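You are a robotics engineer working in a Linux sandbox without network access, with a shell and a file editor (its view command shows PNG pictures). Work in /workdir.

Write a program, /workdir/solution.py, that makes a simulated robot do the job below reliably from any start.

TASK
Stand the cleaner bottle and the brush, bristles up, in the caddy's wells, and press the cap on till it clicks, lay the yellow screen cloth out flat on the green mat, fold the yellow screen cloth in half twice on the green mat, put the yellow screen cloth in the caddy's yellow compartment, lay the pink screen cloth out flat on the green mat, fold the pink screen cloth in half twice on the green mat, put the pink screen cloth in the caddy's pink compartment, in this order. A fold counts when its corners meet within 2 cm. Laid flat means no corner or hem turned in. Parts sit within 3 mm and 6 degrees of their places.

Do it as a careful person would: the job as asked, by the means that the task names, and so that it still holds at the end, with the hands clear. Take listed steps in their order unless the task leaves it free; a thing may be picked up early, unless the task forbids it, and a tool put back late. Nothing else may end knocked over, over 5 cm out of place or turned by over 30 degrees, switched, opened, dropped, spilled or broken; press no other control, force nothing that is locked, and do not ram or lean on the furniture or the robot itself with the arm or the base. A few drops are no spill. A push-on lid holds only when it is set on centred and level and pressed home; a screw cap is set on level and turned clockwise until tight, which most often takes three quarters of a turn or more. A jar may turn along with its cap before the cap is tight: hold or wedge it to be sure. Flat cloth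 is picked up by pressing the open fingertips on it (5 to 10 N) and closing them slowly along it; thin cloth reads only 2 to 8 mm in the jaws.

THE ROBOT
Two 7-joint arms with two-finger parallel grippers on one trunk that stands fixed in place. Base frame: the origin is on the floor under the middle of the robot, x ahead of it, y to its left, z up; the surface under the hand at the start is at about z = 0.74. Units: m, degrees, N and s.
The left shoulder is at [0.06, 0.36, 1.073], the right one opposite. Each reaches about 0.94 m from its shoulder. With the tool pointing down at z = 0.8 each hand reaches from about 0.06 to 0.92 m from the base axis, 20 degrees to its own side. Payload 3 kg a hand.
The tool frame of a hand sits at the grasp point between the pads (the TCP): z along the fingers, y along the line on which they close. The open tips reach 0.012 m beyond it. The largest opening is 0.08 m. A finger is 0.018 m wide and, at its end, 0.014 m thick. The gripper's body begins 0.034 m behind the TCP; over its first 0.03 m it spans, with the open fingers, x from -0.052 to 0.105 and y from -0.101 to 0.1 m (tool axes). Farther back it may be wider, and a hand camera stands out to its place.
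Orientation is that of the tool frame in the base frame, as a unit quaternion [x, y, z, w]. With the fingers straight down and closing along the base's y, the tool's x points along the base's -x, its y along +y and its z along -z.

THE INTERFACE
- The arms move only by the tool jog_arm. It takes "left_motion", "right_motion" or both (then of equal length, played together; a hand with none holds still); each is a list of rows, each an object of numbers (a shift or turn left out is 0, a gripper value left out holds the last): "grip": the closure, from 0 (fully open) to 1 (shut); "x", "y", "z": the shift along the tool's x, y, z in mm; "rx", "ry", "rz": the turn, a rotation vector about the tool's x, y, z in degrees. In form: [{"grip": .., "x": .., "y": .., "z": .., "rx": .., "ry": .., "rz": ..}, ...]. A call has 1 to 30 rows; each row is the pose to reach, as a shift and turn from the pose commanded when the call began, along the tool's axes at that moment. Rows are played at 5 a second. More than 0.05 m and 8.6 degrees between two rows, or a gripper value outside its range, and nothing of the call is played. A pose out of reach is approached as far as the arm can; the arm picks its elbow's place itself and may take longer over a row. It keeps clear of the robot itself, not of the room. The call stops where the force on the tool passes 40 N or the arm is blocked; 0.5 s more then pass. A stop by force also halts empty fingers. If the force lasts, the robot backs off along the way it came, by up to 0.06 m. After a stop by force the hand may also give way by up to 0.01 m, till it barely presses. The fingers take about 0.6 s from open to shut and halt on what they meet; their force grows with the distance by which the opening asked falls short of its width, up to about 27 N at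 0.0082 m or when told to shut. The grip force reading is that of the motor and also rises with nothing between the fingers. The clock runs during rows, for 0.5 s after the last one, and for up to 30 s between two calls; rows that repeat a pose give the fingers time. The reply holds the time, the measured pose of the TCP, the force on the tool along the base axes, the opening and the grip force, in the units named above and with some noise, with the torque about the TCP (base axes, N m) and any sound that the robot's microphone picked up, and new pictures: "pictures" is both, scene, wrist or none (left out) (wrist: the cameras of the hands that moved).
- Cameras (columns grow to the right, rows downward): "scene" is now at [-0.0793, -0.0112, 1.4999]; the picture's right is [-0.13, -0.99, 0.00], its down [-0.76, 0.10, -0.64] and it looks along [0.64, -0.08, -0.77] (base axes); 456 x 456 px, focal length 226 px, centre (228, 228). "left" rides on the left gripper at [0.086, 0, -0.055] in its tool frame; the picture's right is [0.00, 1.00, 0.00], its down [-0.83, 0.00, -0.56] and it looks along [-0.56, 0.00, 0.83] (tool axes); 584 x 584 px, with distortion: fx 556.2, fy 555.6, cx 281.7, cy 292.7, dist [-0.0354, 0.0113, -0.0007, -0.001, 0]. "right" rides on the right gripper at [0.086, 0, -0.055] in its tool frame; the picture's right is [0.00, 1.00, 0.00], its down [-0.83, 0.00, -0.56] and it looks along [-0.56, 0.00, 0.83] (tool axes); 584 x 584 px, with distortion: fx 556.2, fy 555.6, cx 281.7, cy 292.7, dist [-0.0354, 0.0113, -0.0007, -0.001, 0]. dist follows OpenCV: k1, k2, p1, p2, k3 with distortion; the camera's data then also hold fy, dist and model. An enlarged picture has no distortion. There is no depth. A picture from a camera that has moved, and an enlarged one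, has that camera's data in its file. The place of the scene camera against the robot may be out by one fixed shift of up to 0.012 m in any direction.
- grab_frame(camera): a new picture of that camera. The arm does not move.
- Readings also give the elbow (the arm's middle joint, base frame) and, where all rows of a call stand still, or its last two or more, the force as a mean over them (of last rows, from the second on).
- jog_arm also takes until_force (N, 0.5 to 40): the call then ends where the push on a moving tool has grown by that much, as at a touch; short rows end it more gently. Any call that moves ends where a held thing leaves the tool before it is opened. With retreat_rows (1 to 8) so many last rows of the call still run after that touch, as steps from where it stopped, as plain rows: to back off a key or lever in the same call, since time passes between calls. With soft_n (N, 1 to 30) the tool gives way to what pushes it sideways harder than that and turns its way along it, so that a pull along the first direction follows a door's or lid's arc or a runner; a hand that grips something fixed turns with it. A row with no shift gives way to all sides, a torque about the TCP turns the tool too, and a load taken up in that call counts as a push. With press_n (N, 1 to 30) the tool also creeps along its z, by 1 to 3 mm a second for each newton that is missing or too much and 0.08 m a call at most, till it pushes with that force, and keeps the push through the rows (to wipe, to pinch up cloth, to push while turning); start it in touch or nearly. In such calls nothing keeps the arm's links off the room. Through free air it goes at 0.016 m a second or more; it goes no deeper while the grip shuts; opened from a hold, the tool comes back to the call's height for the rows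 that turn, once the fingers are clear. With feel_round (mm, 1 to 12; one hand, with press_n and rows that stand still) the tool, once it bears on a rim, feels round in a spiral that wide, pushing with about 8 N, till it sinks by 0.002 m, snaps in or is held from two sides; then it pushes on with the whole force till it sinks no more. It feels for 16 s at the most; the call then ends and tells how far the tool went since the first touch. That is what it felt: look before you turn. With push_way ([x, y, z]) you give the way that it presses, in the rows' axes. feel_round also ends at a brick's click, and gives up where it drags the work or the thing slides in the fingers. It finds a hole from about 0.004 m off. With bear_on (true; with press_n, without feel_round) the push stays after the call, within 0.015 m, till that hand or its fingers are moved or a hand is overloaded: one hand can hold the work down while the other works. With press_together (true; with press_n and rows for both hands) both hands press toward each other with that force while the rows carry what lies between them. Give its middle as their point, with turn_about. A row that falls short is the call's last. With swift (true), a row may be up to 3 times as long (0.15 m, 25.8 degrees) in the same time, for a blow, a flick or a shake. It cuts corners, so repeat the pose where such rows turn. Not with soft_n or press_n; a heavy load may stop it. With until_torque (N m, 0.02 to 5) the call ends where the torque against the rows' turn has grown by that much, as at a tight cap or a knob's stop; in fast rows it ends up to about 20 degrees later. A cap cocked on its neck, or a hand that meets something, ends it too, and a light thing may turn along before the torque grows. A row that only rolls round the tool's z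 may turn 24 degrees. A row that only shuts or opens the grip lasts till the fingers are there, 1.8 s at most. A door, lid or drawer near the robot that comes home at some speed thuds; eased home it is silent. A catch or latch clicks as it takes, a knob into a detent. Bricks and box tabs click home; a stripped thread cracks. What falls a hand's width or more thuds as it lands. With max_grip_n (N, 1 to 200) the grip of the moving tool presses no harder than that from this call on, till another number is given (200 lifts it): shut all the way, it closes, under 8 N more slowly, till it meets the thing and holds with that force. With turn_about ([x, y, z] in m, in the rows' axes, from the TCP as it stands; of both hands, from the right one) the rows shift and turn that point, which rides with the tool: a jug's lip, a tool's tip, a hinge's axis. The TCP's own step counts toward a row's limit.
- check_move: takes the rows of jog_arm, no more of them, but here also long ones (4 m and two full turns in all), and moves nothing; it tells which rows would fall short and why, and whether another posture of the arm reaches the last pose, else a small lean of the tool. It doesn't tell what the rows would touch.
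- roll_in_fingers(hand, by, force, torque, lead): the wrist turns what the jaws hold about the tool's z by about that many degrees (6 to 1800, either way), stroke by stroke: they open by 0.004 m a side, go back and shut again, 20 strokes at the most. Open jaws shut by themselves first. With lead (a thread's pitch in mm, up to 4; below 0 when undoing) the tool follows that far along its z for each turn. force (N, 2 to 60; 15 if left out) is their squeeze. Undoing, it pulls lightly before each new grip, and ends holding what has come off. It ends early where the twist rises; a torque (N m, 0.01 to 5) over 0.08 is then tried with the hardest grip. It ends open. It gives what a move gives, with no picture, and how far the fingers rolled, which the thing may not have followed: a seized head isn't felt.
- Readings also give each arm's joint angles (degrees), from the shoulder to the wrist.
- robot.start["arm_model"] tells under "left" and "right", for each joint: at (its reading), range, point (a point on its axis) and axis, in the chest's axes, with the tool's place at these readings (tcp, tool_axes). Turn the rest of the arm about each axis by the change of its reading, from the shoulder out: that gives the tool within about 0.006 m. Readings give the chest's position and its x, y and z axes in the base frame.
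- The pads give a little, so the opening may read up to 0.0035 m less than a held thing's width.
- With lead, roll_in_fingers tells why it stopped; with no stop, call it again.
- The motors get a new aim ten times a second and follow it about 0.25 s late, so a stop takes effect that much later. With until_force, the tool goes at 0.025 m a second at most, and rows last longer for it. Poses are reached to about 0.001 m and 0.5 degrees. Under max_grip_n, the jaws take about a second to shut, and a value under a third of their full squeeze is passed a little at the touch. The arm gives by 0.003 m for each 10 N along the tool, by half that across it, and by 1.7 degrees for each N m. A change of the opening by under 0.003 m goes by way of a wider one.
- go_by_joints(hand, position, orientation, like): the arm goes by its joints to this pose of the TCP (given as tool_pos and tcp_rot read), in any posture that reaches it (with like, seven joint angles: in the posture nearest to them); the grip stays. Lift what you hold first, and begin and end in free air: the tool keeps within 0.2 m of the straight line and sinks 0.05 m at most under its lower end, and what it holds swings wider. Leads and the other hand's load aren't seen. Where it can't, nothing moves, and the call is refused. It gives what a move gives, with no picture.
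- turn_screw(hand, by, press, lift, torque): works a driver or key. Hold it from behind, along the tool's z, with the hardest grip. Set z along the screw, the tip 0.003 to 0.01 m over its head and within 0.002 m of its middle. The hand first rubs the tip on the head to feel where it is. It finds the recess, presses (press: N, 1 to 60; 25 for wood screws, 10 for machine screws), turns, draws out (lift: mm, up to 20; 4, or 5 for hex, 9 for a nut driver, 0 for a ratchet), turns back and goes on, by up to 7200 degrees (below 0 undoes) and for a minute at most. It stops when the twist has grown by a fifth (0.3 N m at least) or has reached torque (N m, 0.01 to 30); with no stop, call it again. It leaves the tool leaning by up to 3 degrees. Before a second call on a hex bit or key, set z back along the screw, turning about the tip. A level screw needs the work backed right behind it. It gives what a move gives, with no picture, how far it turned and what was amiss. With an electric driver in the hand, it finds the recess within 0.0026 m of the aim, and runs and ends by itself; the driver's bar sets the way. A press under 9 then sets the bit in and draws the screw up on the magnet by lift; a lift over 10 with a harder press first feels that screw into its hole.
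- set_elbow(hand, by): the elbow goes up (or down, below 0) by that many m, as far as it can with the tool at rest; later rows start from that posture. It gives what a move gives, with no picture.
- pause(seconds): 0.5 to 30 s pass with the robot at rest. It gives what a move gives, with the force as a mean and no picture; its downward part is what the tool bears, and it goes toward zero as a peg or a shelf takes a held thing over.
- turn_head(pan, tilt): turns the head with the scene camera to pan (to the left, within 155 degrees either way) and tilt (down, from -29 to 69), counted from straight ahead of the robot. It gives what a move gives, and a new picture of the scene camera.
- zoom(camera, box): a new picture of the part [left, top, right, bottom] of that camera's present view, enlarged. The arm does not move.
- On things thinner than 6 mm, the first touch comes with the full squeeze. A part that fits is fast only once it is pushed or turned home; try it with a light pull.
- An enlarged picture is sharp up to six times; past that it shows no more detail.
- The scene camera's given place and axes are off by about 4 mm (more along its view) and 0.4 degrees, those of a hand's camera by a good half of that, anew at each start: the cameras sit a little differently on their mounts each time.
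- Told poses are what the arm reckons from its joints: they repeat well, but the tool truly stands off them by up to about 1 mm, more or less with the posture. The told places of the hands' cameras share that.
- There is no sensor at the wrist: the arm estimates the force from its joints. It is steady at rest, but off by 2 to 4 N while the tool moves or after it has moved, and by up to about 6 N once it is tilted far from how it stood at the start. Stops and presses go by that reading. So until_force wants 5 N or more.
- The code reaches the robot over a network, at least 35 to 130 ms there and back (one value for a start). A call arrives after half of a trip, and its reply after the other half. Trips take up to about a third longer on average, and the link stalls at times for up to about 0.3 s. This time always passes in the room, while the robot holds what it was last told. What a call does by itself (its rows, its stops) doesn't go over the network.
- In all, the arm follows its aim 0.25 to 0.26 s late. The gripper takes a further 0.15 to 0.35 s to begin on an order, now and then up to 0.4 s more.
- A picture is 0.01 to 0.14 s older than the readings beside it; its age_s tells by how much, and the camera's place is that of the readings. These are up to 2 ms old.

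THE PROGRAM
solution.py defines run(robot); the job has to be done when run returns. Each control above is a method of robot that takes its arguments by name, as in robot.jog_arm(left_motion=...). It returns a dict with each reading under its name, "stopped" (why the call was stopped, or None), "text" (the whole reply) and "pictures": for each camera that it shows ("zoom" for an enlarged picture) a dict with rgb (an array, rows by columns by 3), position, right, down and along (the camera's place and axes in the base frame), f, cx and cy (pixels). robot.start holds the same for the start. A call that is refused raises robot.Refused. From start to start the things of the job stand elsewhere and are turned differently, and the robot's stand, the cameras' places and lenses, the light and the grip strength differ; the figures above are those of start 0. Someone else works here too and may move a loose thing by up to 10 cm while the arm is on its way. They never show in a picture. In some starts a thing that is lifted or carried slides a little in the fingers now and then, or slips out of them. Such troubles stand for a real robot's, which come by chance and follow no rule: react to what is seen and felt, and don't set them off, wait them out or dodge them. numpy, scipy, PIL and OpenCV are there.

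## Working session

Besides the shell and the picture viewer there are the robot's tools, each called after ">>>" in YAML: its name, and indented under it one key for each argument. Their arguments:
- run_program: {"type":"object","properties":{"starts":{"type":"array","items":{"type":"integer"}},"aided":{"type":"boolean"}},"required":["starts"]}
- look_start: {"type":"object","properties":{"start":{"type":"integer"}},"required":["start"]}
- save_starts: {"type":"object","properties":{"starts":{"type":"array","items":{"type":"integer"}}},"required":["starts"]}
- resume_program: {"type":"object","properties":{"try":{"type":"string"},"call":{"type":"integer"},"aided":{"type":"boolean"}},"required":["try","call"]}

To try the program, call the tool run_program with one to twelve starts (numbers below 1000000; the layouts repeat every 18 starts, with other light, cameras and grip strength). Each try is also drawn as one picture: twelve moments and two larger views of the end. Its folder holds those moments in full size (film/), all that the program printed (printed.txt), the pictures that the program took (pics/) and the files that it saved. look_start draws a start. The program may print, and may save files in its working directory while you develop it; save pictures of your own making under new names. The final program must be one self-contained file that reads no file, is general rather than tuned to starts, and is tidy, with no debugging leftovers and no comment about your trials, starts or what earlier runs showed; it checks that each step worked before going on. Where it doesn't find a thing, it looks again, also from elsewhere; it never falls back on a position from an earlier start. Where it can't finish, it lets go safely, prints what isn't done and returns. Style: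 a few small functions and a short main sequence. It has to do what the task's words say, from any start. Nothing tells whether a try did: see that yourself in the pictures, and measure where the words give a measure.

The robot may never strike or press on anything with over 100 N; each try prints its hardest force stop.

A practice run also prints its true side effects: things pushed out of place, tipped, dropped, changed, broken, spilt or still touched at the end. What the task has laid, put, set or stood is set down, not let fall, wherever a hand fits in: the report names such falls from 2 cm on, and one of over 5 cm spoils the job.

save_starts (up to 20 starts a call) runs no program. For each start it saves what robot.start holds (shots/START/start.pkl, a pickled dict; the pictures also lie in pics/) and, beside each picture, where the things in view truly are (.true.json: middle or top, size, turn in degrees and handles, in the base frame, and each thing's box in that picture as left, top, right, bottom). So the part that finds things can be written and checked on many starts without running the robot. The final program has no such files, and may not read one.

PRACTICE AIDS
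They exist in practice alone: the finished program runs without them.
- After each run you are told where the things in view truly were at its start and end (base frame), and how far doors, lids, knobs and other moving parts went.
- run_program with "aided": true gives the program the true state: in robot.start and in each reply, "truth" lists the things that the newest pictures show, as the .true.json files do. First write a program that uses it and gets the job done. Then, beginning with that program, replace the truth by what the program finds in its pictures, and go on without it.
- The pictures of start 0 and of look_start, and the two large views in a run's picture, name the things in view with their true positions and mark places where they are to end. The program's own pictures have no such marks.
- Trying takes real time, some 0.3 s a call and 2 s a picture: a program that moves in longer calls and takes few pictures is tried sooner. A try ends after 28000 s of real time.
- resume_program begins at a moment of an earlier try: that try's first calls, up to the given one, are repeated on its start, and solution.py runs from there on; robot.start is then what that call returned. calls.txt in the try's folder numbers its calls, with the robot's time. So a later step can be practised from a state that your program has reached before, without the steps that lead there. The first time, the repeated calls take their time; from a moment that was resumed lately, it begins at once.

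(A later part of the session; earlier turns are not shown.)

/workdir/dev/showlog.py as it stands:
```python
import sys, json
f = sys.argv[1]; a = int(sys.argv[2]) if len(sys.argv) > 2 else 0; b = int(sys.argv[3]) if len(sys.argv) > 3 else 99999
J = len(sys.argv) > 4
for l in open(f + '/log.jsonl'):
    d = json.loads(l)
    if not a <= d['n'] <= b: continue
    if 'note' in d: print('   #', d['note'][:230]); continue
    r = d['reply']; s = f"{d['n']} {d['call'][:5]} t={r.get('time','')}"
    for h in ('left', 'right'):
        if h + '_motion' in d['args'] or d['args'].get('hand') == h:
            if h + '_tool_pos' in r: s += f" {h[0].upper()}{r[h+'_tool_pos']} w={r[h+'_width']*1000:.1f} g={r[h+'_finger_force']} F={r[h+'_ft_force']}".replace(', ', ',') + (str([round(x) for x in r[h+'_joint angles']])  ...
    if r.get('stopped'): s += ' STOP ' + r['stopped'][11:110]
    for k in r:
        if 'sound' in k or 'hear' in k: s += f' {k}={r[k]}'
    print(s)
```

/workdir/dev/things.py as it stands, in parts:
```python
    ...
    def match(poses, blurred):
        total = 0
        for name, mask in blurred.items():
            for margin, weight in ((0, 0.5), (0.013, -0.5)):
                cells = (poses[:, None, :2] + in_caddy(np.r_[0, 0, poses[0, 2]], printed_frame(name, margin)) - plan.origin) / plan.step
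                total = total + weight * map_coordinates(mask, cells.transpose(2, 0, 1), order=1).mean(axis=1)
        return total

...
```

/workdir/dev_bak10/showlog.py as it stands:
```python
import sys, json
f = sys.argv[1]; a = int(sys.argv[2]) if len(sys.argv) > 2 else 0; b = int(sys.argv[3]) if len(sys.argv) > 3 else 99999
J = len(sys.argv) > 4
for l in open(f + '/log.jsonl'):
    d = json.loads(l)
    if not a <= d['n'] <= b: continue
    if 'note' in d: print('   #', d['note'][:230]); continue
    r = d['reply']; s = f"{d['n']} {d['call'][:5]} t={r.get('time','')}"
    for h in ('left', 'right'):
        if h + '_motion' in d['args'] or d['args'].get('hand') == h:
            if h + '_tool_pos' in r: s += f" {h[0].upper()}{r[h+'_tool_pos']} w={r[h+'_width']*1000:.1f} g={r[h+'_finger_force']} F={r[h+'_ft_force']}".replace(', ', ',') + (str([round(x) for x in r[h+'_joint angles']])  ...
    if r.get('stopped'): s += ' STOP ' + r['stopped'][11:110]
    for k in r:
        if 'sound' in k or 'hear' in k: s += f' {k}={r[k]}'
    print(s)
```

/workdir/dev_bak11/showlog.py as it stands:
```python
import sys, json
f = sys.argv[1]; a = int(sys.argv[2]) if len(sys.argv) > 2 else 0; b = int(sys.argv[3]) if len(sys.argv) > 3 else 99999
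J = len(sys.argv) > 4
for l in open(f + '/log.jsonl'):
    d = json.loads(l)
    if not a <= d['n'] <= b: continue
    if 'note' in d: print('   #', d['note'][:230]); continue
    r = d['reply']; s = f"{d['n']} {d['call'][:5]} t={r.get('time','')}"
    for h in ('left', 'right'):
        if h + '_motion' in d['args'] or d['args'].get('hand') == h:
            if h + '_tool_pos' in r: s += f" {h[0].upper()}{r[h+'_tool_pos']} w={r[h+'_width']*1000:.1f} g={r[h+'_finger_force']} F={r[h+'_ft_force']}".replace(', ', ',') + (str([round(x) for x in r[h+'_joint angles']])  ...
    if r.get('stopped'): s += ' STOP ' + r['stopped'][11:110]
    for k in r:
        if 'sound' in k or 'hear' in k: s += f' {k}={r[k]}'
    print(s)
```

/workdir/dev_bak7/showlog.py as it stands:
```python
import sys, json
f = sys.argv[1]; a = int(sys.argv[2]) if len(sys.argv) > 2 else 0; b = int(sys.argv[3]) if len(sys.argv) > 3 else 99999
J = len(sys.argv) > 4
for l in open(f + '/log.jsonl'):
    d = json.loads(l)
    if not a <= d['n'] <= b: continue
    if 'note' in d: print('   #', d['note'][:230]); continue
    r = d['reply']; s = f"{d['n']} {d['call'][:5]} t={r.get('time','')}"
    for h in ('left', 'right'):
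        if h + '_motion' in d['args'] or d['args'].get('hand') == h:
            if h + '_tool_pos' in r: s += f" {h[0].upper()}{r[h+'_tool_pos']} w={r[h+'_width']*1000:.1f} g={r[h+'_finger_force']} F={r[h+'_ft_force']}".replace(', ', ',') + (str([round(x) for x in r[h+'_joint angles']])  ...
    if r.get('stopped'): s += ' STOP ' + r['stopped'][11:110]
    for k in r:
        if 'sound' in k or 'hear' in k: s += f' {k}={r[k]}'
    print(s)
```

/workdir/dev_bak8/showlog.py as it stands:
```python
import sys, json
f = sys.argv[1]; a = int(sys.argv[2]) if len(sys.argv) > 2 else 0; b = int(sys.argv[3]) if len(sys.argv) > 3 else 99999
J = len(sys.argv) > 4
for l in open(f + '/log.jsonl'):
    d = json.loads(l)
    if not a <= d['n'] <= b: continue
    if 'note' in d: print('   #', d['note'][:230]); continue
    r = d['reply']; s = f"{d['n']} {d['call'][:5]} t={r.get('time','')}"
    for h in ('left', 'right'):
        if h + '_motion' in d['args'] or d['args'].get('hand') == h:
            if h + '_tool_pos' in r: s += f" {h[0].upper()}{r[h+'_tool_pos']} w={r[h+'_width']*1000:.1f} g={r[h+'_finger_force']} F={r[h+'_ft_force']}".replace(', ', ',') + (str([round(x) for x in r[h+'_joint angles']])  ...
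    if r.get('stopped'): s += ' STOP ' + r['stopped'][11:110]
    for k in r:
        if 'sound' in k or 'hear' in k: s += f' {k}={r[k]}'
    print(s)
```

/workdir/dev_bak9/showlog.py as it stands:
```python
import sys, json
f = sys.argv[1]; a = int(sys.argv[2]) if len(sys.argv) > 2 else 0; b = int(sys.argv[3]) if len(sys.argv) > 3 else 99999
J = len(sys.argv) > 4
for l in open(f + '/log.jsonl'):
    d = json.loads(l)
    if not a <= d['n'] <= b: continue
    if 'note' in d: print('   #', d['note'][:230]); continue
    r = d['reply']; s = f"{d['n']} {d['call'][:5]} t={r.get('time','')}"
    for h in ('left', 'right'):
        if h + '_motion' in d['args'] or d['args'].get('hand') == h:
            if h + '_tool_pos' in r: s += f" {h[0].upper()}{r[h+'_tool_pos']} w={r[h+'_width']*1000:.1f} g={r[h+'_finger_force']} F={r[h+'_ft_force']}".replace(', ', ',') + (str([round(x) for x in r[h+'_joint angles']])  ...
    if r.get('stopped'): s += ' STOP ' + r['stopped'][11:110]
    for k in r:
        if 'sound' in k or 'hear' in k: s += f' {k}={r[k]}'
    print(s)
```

View /workdir/view/b.png

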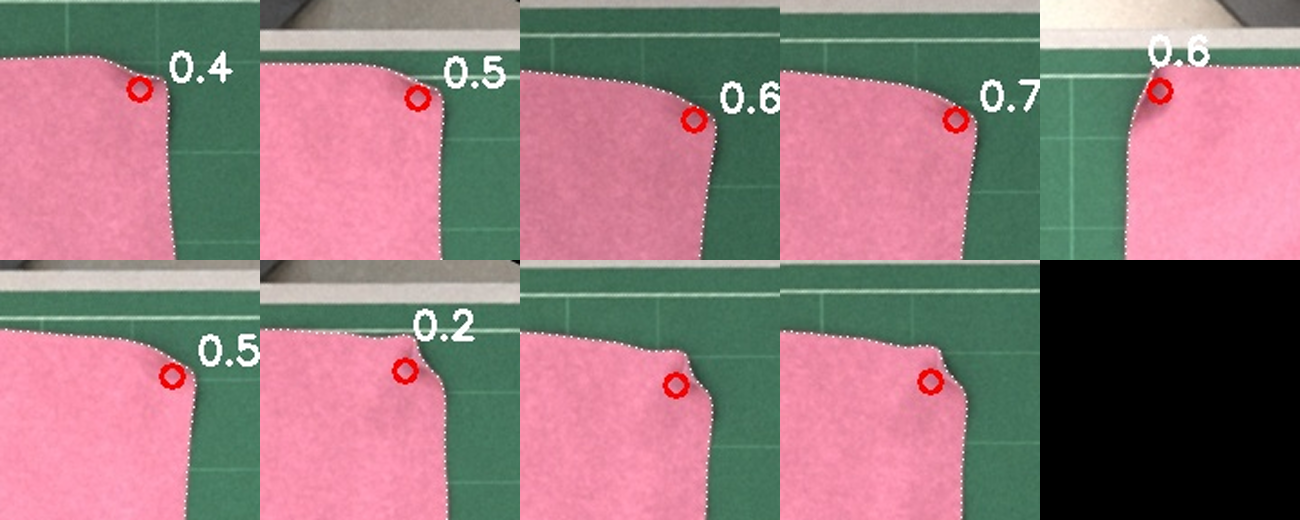

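View /workdir/view/a.png

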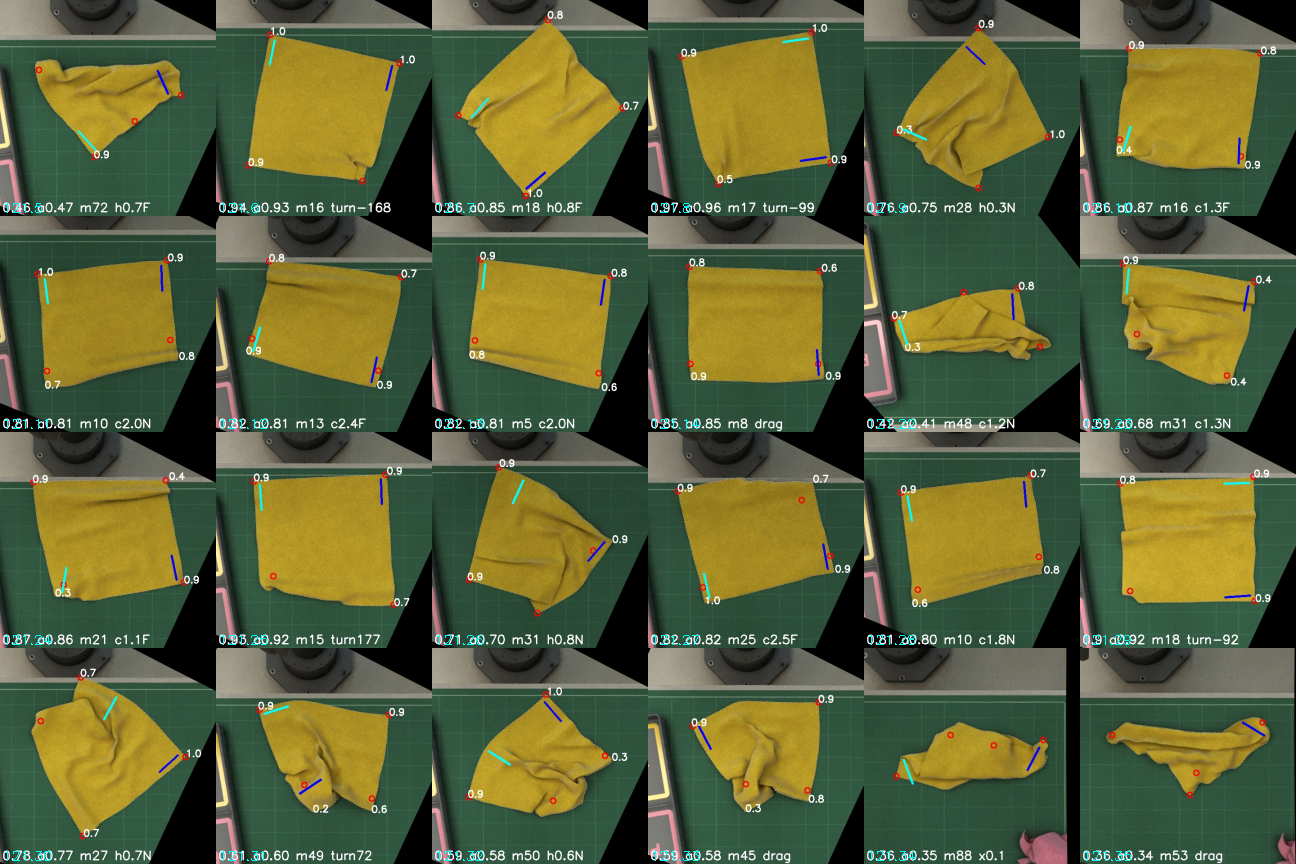

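```bash
cd /workdir; python3 - <<'EOF'
import json,re
for l in open('runs/085_start121/log.jsonl'):
    d=json.loads(l)
    if 'note' in d and re.match(r'seen (6|7|8|9|1[0-4]|2[7-9])\b',d['note']): print(d['n'],d['note'][:135])
EOF
python3 dev/showlog.py runs/085_start121 136 175 | cut -c1-215
```

```text
87 seen 6 yellow 0.94 a0.93 m16 [[0.763, -0.039, 0.741], [0.473, 0.009, 0.741], [0.536, 0.296, 0.746], [0.798, 0.214, 0.742]] [0.298000007
95 seen 7 yellow 0.86 a0.85 m18 [[0.435, 0.137, 0.741], [0.631, 0.303, 0.741], [0.826, 0.088, 0.747], [0.647, -0.062, 0.743]] [0.286000013
106 seen 8 yellow 0.97 a0.96 m17 [[0.534, -0.074, 0.741], [0.48, 0.215, 0.741], [0.77, 0.258, 0.742], [0.817, 0.008, 0.745]] [0.29699999094
114 seen 9 yellow 0.76 a0.75 m28 [[0.429, 0.122, 0.741], [0.671, 0.277, 0.741], [0.784, 0.122, 0.741], [0.662, -0.06, 0.745]] [0.3249999880
125 seen 10 yellow 0.86 a0.87 m16 [[0.467, 0.261, 0.741], [0.696, 0.218, 0.741], [0.659, -0.051, 0.749], [0.456, -0.03, 0.743]] [0.25499999
136 seen 11 yellow 0.81 a0.81 m10 [[0.515, 0.231, 0.741], [0.692, 0.238, 0.741], [0.761, -0.036, 0.746], [0.546, -0.056, 0.743]] [0.2890000
147 seen 12 yellow 0.82 a0.81 m13 [[0.491, 0.256, 0.741], [0.699, 0.205, 0.745], [0.628, -0.075, 0.745], [0.456, -0.037, 0.741]] [0.2220000
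158 seen 13 yellow 0.82 a0.81 m5 [[0.545, 0.273, 0.741], [0.761, 0.246, 0.747], [0.688, -0.029, 0.741], [0.508, -0.017, 0.744]] [0.22100000
169 seen 14 yellow 0.85 a0.85 m8 [[0.507, 0.252, 0.741], [0.713, 0.248, 0.747], [0.713, -0.036, 0.745], [0.497, -0.038, 0.741]] [0.30000001
306 seen 27 yellow 0.82 a0.82 m25 [[0.621, 0.287, 0.741], [0.691, 0.004, 0.741], [0.477, -0.052, 0.741], [0.497, 0.223, 0.741]] [0.28099998
317 seen 28 yellow 0.81 a0.80 m10 [[0.691, 0.238, 0.741], [0.764, -0.031, 0.749], [0.548, -0.068, 0.741], [0.51, 0.22, 0.741]] [0.300999999
328 seen 29 yellow 0.9 a0.92 m18 [[0.732, 0.26, 0.741], [0.71, -0.017, 0.741], [0.471, -0.039, 0.741], [0.456, 0.257, 0.741]] [0.2939999997
136 jog_a t=359.6 L[0.6013,0.0536,1.1701] w=80.0 g=0.0 F=[1.7,2.3,2.8] R[0.5276,-0.2369,1.0285] w=80.0 g=0.1 F=[1.1,-0.7,-1.2]
   # shape 11 yellow 0.81 [177, 216, 283, 289, 328, 363] [289, 259, 301, 222] 10
   # seen 11 yellow 0.81 a0.81 m10 [[0.515, 0.231, 0.741], [0.692, 0.238, 0.741], [0.761, -0.036, 0.746], [0.546, -0.056, 0.743]] [0.289000004529953, 0.2590000033378601, 0.3009999990463257, 0.22200000286102295] 360
   # act 11 c2.0N
137 jog_a t=362.2 L[0.5535,0.219,0.8228] w=56.0 g=0.1 F=[3.2,1.8,2.9] R[0.5845,-0.0366,0.8226] w=56.0 g=0.1 F=[-0.1,-0.1,0.9]
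138 jog_a t=363.3 L[0.5548,0.2192,0.7605] w=56.0 g=0.1 F=[2.0,1.4,2.0] R[0.585,-0.0373,0.7603] w=56.0 g=0.2 F=[-0.1,-2.5,1.1]
139 jog_a t=367.2 L[0.5759,0.2204,0.754] w=13.4 g=0.1 F=[0.4,2.1,7.8] R[0.6066,-0.0339,0.7541] w=15.4 g=0.9 F=[-1.6,-1.3,6.0]
140 jog_a t=369.8 L[0.5755,0.2203,0.7817] w=2.6 g=18.7 F=[2.9,1.6,2.6] R[0.606,-0.0339,0.781] w=2.6 g=19.2 F=[-0.1,-0.7,0.1]
141 jog_a t=372.8 L[0.7548,0.2384,1.0397] w=2.6 g=19.3 F=[2.9,2.1,1.4] R[0.7537,-0.0185,1.0391] w=2.6 g=19.3 F=[0.4,-2.4,0.9]
142 jog_a t=374.1 L[0.7545,0.2444,1.0404] w=2.6 g=19.0 F=[1.1,-1.3,0.7] R[0.7542,-0.0243,1.0396] w=2.6 g=19.6 F=[0.8,1.7,1.4] STOP row 4 (right hand): the force on the tool changed by as much as was asked; the comma
   # gap 0.256 0.269 run 0.19 0.0026 0.0026
143 jog_a t=377.5 L[0.5642,0.2441,0.7796] w=2.6 g=18.9 F=[1.8,-1.6,2.6] R[0.5648,-0.0255,0.7801] w=2.6 g=18.7 F=[1.9,3.5,-0.1]
144 jog_a t=379.3 L[0.5623,0.244,0.7561] w=2.6 g=18.7 F=[0.9,-0.5,6.8] R[0.5619,-0.0247,0.7557] w=2.6 g=18.8 F=[1.2,1.1,4.2]
   # down [0.562, 0.245] [0.562, -0.024] [-1.0, -0.0]
145 jog_a t=382.9 L[0.5126,0.2451,0.7536] w=80.0 g=0.0 F=[2.1,2.2,4.3] R[0.5125,-0.0261,0.7541] w=80.0 g=0.0 F=[1.5,-1.0,4.8]
146 jog_a t=383.9 L[0.5122,0.2449,0.832] w=80.0 g=0.0 F=[3.3,2.9,1.1] R[0.5123,-0.0263,0.8321] w=80.0 g=0.0 F=[-0.5,-0.9,0.6]
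147 jog_a t=386.8 L[0.6021,0.0535,1.17] w=80.0 g=0.0 F=[1.7,1.4,3.7] R[0.5294,-0.2356,1.0315] w=80.0 g=0.1 F=[-0.1,-1.3,-0.4]
   # shape 12 yellow 0.82 [176, 214, 289, 295, 343, 358] [222, 301, 259, 295] 13
   # seen 12 yellow 0.82 a0.81 m13 [[0.491, 0.256, 0.741], [0.699, 0.205, 0.745], [0.628, -0.075, 0.745], [0.456, -0.037, 0.741]] [0.22200000286102295, 0.3009999990463257, 0.2590000033378601, 0.29499998688697815] 38
   # act 12 c2.4F
148 jog_a t=390.1 L[0.6956,0.1964,0.8226] w=56.0 g=0.0 F=[3.5,1.5,3.0] R[0.6294,-0.0662,0.8214] w=56.0 g=0.1 F=[0.9,-2.0,-0.7]
149 jog_a t=391.9 L[0.6962,0.1978,0.7604] w=56.0 g=0.1 F=[0.3,1.2,2.6] R[0.6293,-0.0661,0.7592] w=56.0 g=0.1 F=[1.1,-0.8,0.6]
150 jog_a t=396.2 L[0.6764,0.2011,0.7544] w=12.5 g=1.0 F=[3.8,1.1,5.2] R[0.6111,-0.0596,0.7545] w=12.8 g=1.9 F=[3.2,-3.7,6.2]
151 jog_a t=398.9 L[0.6748,0.2017,0.7817] w=3.8 g=18.9 F=[1.3,1.7,1.9] R[0.609,-0.06,0.7805] w=2.6 g=18.8 F=[-1.3,-1.5,0.4]
152 jog_a t=402.1 L[0.4009,0.243,1.0393] w=3.8 g=18.5 F=[2.5,1.4,1.8] R[0.3993,-0.0236,1.0376] w=2.6 g=18.7 F=[1.6,-0.9,-1.6]
153 jog_a t=403.6 L[0.4013,0.251,1.0391] w=3.8 g=19.6 F=[2.1,-3.2,2.1] R[0.3995,-0.0311,1.0379] w=2.6 g=19.4 F=[1.1,2.9,-1.6] STOP row 4 (right hand): the force on the tool changed by as much as was asked; the comma
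   # gap 0.269 0.282 run 0.3 0.0038 0.0026
154 jog_a t=408.0 L[0.6896,0.2501,0.7814] w=3.8 g=18.9 F=[0.0,-1.8,1.8] R[0.6909,-0.0316,0.7817] w=2.6 g=18.7 F=[-2.0,1.6,0.6]
155 jog_a t=409.8 L[0.6931,0.2499,0.7559] w=3.8 g=19.2 F=[2.0,-1.6,2.5] R[0.694,-0.0314,0.756] w=2.6 g=19.1 F=[-1.0,2.9,0.8]
   # down [0.693, 0.251] [0.693, -0.032] [1.0, 0.0]
156 jog_a t=413.2 L[0.7433,0.2517,0.7546] w=80.0 g=0.1 F=[0.5,3.0,4.7] R[0.744,-0.033,0.7547] w=80.0 g=0.0 F=[-3.0,-1.2,4.6]
157 jog_a t=414.9 L[0.743,0.2505,0.8319] w=80.0 g=0.0 F=[3.2,0.7,2.4] R[0.7434,-0.033,0.8314] w=80.0 g=0.0 F=[-0.3,-0.4,0.6]
158 jog_a t=418.7 L[0.6002,0.0517,1.1687] w=80.0 g=0.0 F=[3.3,3.4,2.7] R[0.5286,-0.237,1.0286] w=80.0 g=0.1 F=[0.9,-0.7,0.6]
   # shape 13 yellow 0.82 [180, 218, 285, 292, 334, 365] [221, 295, 255, 298] 5
   # seen 13 yellow 0.82 a0.81 m5 [[0.545, 0.273, 0.741], [0.761, 0.246, 0.747], [0.688, -0.029, 0.741], [0.508, -0.017, 0.744]] [0.22100000083446503, 0.29499998688697815, 0.2549999952316284, 0.2980000078678131] 419
   # act 13 c2.0N
159 jog_a t=422.0 L[0.5814,0.2559,0.8234] w=56.0 g=0.1 F=[1.5,1.5,1.7] R[0.5472,-0.0099,0.822] w=56.0 g=0.1 F=[-1.3,-1.2,-0.1]
160 jog_a t=423.8 L[0.5814,0.2574,0.7617] w=56.0 g=0.1 F=[1.6,4.5,0.3] R[0.547,-0.0091,0.76] w=56.0 g=0.1 F=[1.1,-1.2,-0.9]
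161 jog_a t=427.0 L[0.6023,0.2546,0.754] w=12.5 g=0.1 F=[-0.4,3.0,4.8] R[0.5678,-0.0102,0.7541] w=13.1 g=1.9 F=[-1.9,-1.0,6.8]
162 jog_a t=429.7 L[0.6021,0.2544,0.7828] w=2.6 g=18.7 F=[3.3,1.8,1.4] R[0.5682,-0.0108,0.7812] w=2.6 g=18.8 F=[0.6,0.8,1.5]
163 jog_a t=432.7 L[0.7547,0.2424,1.0408] w=2.6 g=19.1 F=[1.1,0.0,1.0] R[0.7548,-0.0247,1.039] w=2.6 g=19.1 F=[-0.5,-0.9,0.6]
164 jog_a t=434.2 L[0.7541,0.2479,1.0418] w=2.6 g=19.6 F=[1.1,0.3,2.8] R[0.7544,-0.0289,1.0404] w=2.6 g=19.0 F=[0.5,1.5,1.2] STOP row 4 (right hand): the force on the tool changed by as much as was asked; the comman
   # gap 0.267 0.277 run 0.19 0.0026 0.0026
165 jog_a t=437.6 L[0.5659,0.249,0.7802] w=2.6 g=18.8 F=[1.4,-5.1,0.3] R[0.5658,-0.0288,0.7799] w=2.6 g=18.5 F=[1.7,2.6,-1.8]
166 jog_a t=439.4 L[0.5631,0.2491,0.7559] w=2.6 g=19.3 F=[2.5,-2.4,5.8] R[0.5623,-0.029,0.7548] w=2.6 g=19.0 F=[0.7,3.0,1.2]
   # down [0.562, 0.249] [0.562, -0.028] [-1.0, -0.0]
167 jog_a t=447.2 L[0.5129,0.25,0.7538] w=79.7 g=0.1 F=[3.6,1.1,2.9] R[0.5127,-0.0298,0.7539] w=79.7 g=0.1 F=[-1.0,-1.4,3.7]
168 jog_a t=448.9 L[0.5136,0.2499,0.8335] w=79.7 g=0.1 F=[1.6,1.1,1.5] R[0.5133,-0.0289,0.8331] w=79.7 g=0.1 F=[1.6,-1.9,0.0]
169 jog_a t=451.9 L[0.603,0.0517,1.1696] w=79.7 g=0.0 F=[1.8,2.1,3.7] R[0.5287,-0.2351,1.0322] w=79.7 g=0.1 F=[-0.5,-0.7,0.9]
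   # shape 14 yellow 0.85 [206, 216, 284, 290, 354, 358] [300, 253, 294, 248] 8
   # seen 14 yellow 0.85 a0.85 m8 [[0.507, 0.252, 0.741], [0.713, 0.248, 0.747], [0.713, -0.036, 0.745], [0.497, -0.038, 0.741]] [0.30000001192092896, 0.2529999911785126, 0.2939999997615814, 0.24799999594688416] 452
   # act 14 drag
170 jog_a t=455.2 L[0.7086,0.2495,0.8235] w=55.7 g=0.0 F=[2.2,0.7,1.2]
171 jog_a t=457.0 L[0.7084,0.2505,0.7616] w=55.7 g=0.1 F=[2.4,0.8,1.9]
172 jog_a t=460.3 L[0.6874,0.2483,0.7548] w=11.8 g=0.7 F=[3.8,0.4,8.3]
173 jog_a t=462.9 L[0.6867,0.2486,0.7829] w=2.9 g=19.1 F=[2.7,1.8,0.0]
174 jog_a t=466.7 L[0.5805,-0.0198,1.1587] w=2.9 g=19.0 F=[1.3,2.2,3.5]
175 jog_a t=470.9 L[0.579,0.403,0.7646] w=2.9 g=19.0 F=[1.2,1.2,4.0]
```

```bash
cd /workdir; cat dev/folds.py; cat dev/off.py
```

```text
"""folds.py RUN starts... : the truth after each fold"""
import sys, json, re, numpy as np
run = sys.argv[1]
for s in sys.argv[2:]:
    N = [json.loads(l) for l in open(f'/workdir/runs/{run}_start{s}/log.jsonl') if l.startswith('{"note')]
    act, extra, prev = None, [], ''
    for d in N:
        t = d['note']; w = t.split()
        if t.startswith('act'): act, extra, n0, k = (w + [''])[2], [], d['n'], w[1]
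        elif t.startswith(('held', 'MISS', 'packet', 'arch')): extra.append(w[0][0] + ','.join(str(round(float(x) * 1000, 1)) for x in w[1:3] if x[0] == '0'))
        elif t.startswith('now'): extra.append(w[1] + w[2])
        elif t.startswith('draw'): extra.append(t[5:].replace('"', '').replace(' ', ''))
        elif t.startswith('shape'):
            if act in ('fold1', 'fold2', 'take'):
                print(f'{s}.{k}', n0, act, ' '.join(extra), '->', ' '.join(w[3:]).replace(', ', ','))
            act = None
import json, sys, glob, os
from itertools import combinations
exec(open('/workdir/dev/core.py').read()); DEBUG = True
exec(open('/workdir/dev/cam.py').read())
def load(p):
    j = json.load(open(p + '.json'))
    j = j.get('camera', j)
    pic = {k: (np.array(v) if isinstance(v, list) else v) for k, v in j.items()}
    pic['rgb'] = np.ascontiguousarray(cv2.imread(p + '.png')[..., ::-1])
    return pic
exec(open('/workdir/dev/cloth.py').read()); exec(open('/workdir/dev/things.py').read())
def samples(run):
    for d in sorted(glob.glob(f'/workdir/runs/{run}_start*')):
        for l in open(d + '/log.jsonl'):
            j = json.loads(l)
            if j.get('note', '').startswith('seen'):
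                w = j['note'].split(' ', 6); n = int(w[1])
                try: K = np.array(eval(w[6][:w[6].index(']]') + 2]))
                except Exception: continue
                yield d.split('_start')[1] + '.' + str(n), w[2], np.load(f'{d}/ring{n}.npy'), K
```

```bash
cd /workdir; cat dev/hooks.py 2>/dev/null || ls dev; cat dev/mk2.sh
```

```text
def truth(r, name):
    for a in (r.get('truth') or []) if isinstance(r, dict) else (r or []):
        if a['name'] == name: return a
def note(bench, *a):
    bench.robot.note(*a)
_S = {'n': 0}
def seen(bench, name, ring, plan=None):
    if ring is None: return
    show(bench, {}, '')
    plan, found = plan or bench.plan, tips(ring)
    im = np.ascontiguousarray(plan.rgb[..., ::-1])
    px = lambda p: tuple(int(v) for v in plan.pixels(np.asarray(p)[:2])[0])
    for q in ring[::2]: cv2.circle(im, px(q), 0, (255, 255, 255), -1)
    t = truth(bench.robot.last_truth, name + ' screen cloth')
    if t:
        for k in t['own_corners']: cv2.circle(im, px(k), 6, (0, 0, 255), 2)
    for tip in found:
        if tip.corner > 0.2: cv2.putText(im, f'{tip.corner:.1f}', px(tip.at), 0, 0.7, (255, 255, 255), 2)
    Q = quad(ring)
    D = t and sorted(round(1000 * np.linalg.norm(np.subtract(a, b))) for a, b in combinations(t['own_corners'], 2))
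    bench.robot.note('shape', _S['n'], name, t and t['lies_open'], D, (side_lengths(Q) * 1000).round().astype(int).tolist(), round(misfit(ring, Q) * 1000))
    _S.update(im=im, px=px, name=name, c=(ring.min(0) + ring.max(0)) / 2, txt=f"{t['lies_open'] if t else ''} a{area(ring) / SIZE ** 2:.2f} m{misfit(ring, Q) * 1000:.0f}")
    bench.robot.note('seen', _S['n'], name, _S['txt'], t and t['own_corners'], side_lengths(Q).round(3).tolist(), round(bench.state['time']))
    np.save(f'ring{_S["n"]}.npy', ring)
def show(bench, spots, text):
    if 'im' not in _S: return
    im, px = _S.pop('im'), _S['px']
    for h, s in spots.items():
        d = towards(s.across) * 0.028
        cv2.line(im, px(s.at - d), px(s.at + d), (255, 0, 0) if h == 'left' else (255, 255, 0), 4)
    u, v = np.clip(px(_S['c']), 240, im.shape[0] - 240)
    im = np.ascontiguousarray(im[v - 240:v + 240, u - 240:u + 240][::-1, ::-1]) if False else np.ascontiguousarray(im[v - 240:v + 240, u - 240:u + 240])
    cv2.putText(im, _S['txt'] + ' ' + text, (5, 470), 0, 0.9, (255, 255, 255), 2)
    cv2.imwrite(f'o{_S["n"]}.jpg', im)
    bench.robot.note('act', _S['n'], text)
    _S['n'] += 1
MATS = {0:(.657,-.225),1:(.557,-.075),2:(.657,-.175),3:(.607,-.075),4:(.607,-.125),5:(.707,-.075),6:(.657,-.125),7:(.507,-.075),8:(.657,-.175),9:(.607,-.125),10:(.607,-.025),11:(.607,-.125),12:(.657,-.025),13:(.707,-.075),14:(.557,-.075),15:(.657,-.075),16:(.607,-.025),17:(.557,-.175)}
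def resumed(robot):
    """Bench for a resumed try; KNOWN is generated by dev/known.py."""
    robot = Logged(robot); bench = Bench(robot)
    p = np.r_[robot.start['left_tool_pos'], robot.start['right_tool_pos'], robot.start['time'] * 0.01]
    k = min(KNOWN, key=lambda k: np.abs(np.array(k['key']) - p).sum())
    mx, my = MATS[k['start'] % 18]
    bench.mat = (mx - 0.25, mx + 0.25, my + 0.585); bench.caddy = np.array([*k['caddy'][:2], k['caddy'][2] + 90])
    bench.errors = {h: np.array(e) for h, e in k['errors'].items()}
    note(bench, 'errors', k['errors']); note(bench, 'caddy', k['caddy'])
    return robot, bench, k['start'], k['tag']

NAMES = {'bottle': 'screen cleaner bottle', 'brush': 'dusting brush', 'cap': 'bottle cap'}
def check(bench, tag, found):
    o = []
    for k, foot in found.items():
        t = truth(bench.robot.last_truth, NAMES[k])
        o.append(f"{k} {((foot[:2] - t['centre'][:2]) * 1000).round(1).tolist()} z{t['foot_top_z'][0]} t{t['tilt']}" if t else f'{k} {foot.round(3).tolist()}')
    c = truth(bench.robot.last_truth, 'cleaning caddy')
    if c and tag == 'survey': o.append(f"caddy {((bench.caddy - (*c['centre'][:2], c['yaw'] + 90)) * (1000, 1000, 1)).round(1).tolist()}")
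    note(bench, tag, ' '.join(o))

def dump(bench):
    if bench.errors and 'dumped' not in _S:
        _S['dumped'] = 1
        note(bench, 'errors', {h: e.round(5).tolist() for h, e in bench.errors.items()}); note(bench, 'mat', np.round(bench.mat, 3).tolist())

_K = [0]
def snap(bench, cam, tag):
    if not P.get('snaps') or tag in P.get('skip', ()): return
    im = bench.robot.grab_frame(camera=cam)['pictures'][cam]['rgb']
    im = np.ascontiguousarray(im[P.get("v0", 290):P.get("v0", 290) + 294, 60:504, ::-1]).astype(np.uint8)
    cv2.putText(im, f'{_S["n"] - 1}:' + tag, (40, 30), 0, 0.9, (255, 255, 255), 2)
    cv2.imwrite(f's{_K[0]}.png', im); _K[0] += 1
_R = []
def draw(bench):
    if not P.get('draw'): return
    if not _R: _R.append(np.random.default_rng(int(abs(bench.robot.start['left_tool_pos'][0] * 1e5 + bench.robot.start['right_tool_pos'][1] * 1e4))))
    V = {k: v[_R[0].integers(len(v))] for k, v in P['draw'].items()}
    P.update(V); note(bench, 'draw', _json.dumps(V))

def now(bench, tag):
    if not P.get('snaps') or tag in P.get('skip', ()): return
    bench.robot.grab_frame(camera='scene')
    t = truth(bench.robot.last_truth, _S.get('name', 'yellow') + ' screen cloth')
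    if not t: return
    K = np.array(t['own_corners'])
    note(bench, 'now', tag, max(round(1000 * np.linalg.norm(K[i] - K[j])) for i, j in combinations(range(4), 2)), str(((K - K.mean(0)) * 1000).round().astype(int).tolist()).replace(' ', ''), 'top', t['top_z'],
          [(round(bench.state[h + '_ft_force'][2]), round((bench.state[h + '_tool_pos'][2] - TOUCH) * 1000), round(bench.width(h) * 1000, 1)) for h in SIDE])
#!/bin/bash
cd /workdir/dev; cat core.py cam.py things.py cloth.py skills.py fold.py kit.py logger.py hooks.py "$@" > ../solution.py; python3 -m py_compile ../solution.py; date
```

```bash
cd /workdir; cat > dev/stows.py <<'EOF'
"""stows.py RUN: spread on the mat, when gripped, in the caddy (offsets in caddy axes: inward, toward wells)"""
import sys, json, re, glob, numpy as np
for run in sys.argv[1:]:
  for d in sorted(glob.glob(f'/workdir/runs/{run}_start*')):
    last = None; yaw = 0; shut = ''
    for l in open(d + '/log.jsonl'):
        j = json.loads(l)
        if 'note' not in j:
            for t in j['reply'].get('truth') or []:
                if t['name'] == 'cleaning caddy': yaw = t['yaw'] + 90
            continue
        t = j['note']; w = t.split()
        if w[0] == 'shape': prev, last = last, w
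        if t.startswith('now shut'): shut = w[2]
        if t.startswith('packet'): shut += f' w{float(w[1])*1000:.1f}'
        if t.startswith('now stowed'):
            K = np.array(eval(w[3])); a = np.radians(yaw); way = 1 if last[2] == 'yellow' else -1
            R = np.array([[np.cos(a) * way, np.sin(a) * way, 0], [-np.sin(a), np.cos(a), 0], [0, 0, 1]])
            K = (K @ R.T).round().astype(int); K = K[np.argsort(K[:, 2])]
            f = lambda s: re.search(r'(\d+)\] (\[.*\]) (\d+)', ' '.join(s)).groups()
            print(d[-3:], last[1], last[2][0], 'mat', *f(prev), '| shut', shut, '| caddy', w[2], str(K.tolist()).replace(' ', ''), 'top', w[5], *f(last)[1:])
EOF
python3 dev/stows.py 085
```

```text
108 7 y mat 15 [154, 152, 150, 153] 9 | shut 15 w4.9 | caddy 20 [[-5,-4,-1],[9,10,-1],[-5,0,0],[0,-6,3]] top 0.768 [153, 157, 161, 178] 14
109 21 y mat 23 [155, 152, 150, 156] 7 | shut 22 w5.1 | caddy 25 [[-4,1,-6],[4,7,-6],[-5,5,0],[4,-12,11]] top 0.762 [178, 168, 162, 169] 9
109 30 p mat 10 [150, 150, 149, 153] 3 | shut 10 w4.8 | caddy 20 [[7,-9,-2],[-2,2,-2],[-3,0,0],[-3,7,4]] top 0.768 [146, 167, 180, 171] 28
110 17 y mat 14 [151, 151, 149, 153] 3 | shut 14 w4.8 | caddy 11 [[6,0,-2],[-1,2,-1],[-4,3,1],[-3,-5,3]] top 0.762 [180, 168, 148, 171] 10
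110 30 p mat 10 [152, 150, 147, 153] 3 | shut 10 w4.8 | caddy 11 [[4,6,-2],[-2,0,-1],[-3,0,1],[2,-5,2]] top 0.761 [148, 168, 156, 168] 9
113 11 y mat 9 [152, 151, 150, 155] 5 | shut 9 w4.8 | caddy 18 [[-1,-10,-2],[-1,1,-1],[-5,2,1],[5,7,2]] top 0.775 [169, 183, 169, 142] 18
113 21 p mat 12 [151, 151, 148, 153] 4 | shut 13 w4.6 | caddy 11 [[-4,0,-2],[6,-6,-2],[-3,1,0],[-1,3,2]] top 0.767 [160, 155, 148, 153] 10
118 8 y mat 7 [151, 150, 148, 151] 5 | shut 9 w4.8 | caddy 10 [[1,-4,-2],[1,4,0],[-4,-5,1],[3,5,2]] top 0.765 [179, 167, 150, 169] 21
120 10 y mat 14 [154, 150, 148, 153] 5 | shut 14 w4.7 | caddy 18 [[-3,0,-1],[6,8,-1],[-2,2,0],[-2,-8,3]] top 0.768 [170, 167, 150, 168] 20
120 27 p mat 12 [153, 150, 147, 150] 4 | shut 11 w4.7 | caddy 12 [[-1,1,-2],[8,-3,-1],[-2,1,1],[-3,2,2]] top 0.767 [173, 153, 145, 156] 10
122 9 y mat 13 [151, 151, 149, 154] 5 | shut 13 w4.8 | caddy 14 [[-1,-1,-1],[6,5,-1],[-2,3,0],[-2,-7,3]] top 0.768 [179, 150, 154, 152] 9
122 23 p mat 29 [153, 152, 149, 152] 5 | shut 29 w4.8 | caddy 28 [[3,-6,-8],[-6,6,-5],[-1,-7,-3],[6,7,17]] top 0.77 [142, 172, 182, 144] 13
123 9 y mat 10 [152, 151, 150, 155] 3 | shut 9 w5.0 | caddy 8 [[4,-2,-2],[0,4,-1],[-4,-2,0],[-1,1,2]] top 0.76 [157, 168, 154, 168] 14
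123 17 p mat 10 [150, 152, 150, 152] 3 | shut 10 w5.0 | caddy 11 [[5,-3,-1],[-1,0,-1],[-4,3,0],[1,0,3]] top 0.762 [153, 172, 153, 149] 14
124 11 y mat 13 [157, 153, 151, 154] 8 | shut 14 w5.2 | caddy 17 [[-2,-1,-1],[7,7,-1],[-1,0,1],[-4,-6,2]] top 0.762 [173, 168, 173, 168] 5
125 13 y mat 10 [150, 153, 151, 154] 3 | shut 10 w4.8 | caddy 9 [[5,-2,-3],[0,1,-1],[-3,0,1],[-1,0,4]] top 0.767 [154, 168, 159, 168] 5
125 21 p mat 13 [151, 150, 150, 154] 4 | shut 12 w5.0 | caddy 10 [[2,5,-2],[-2,0,0],[-4,-1,1],[3,-4,2]] top 0.761 [149, 168, 158, 168] 6
```

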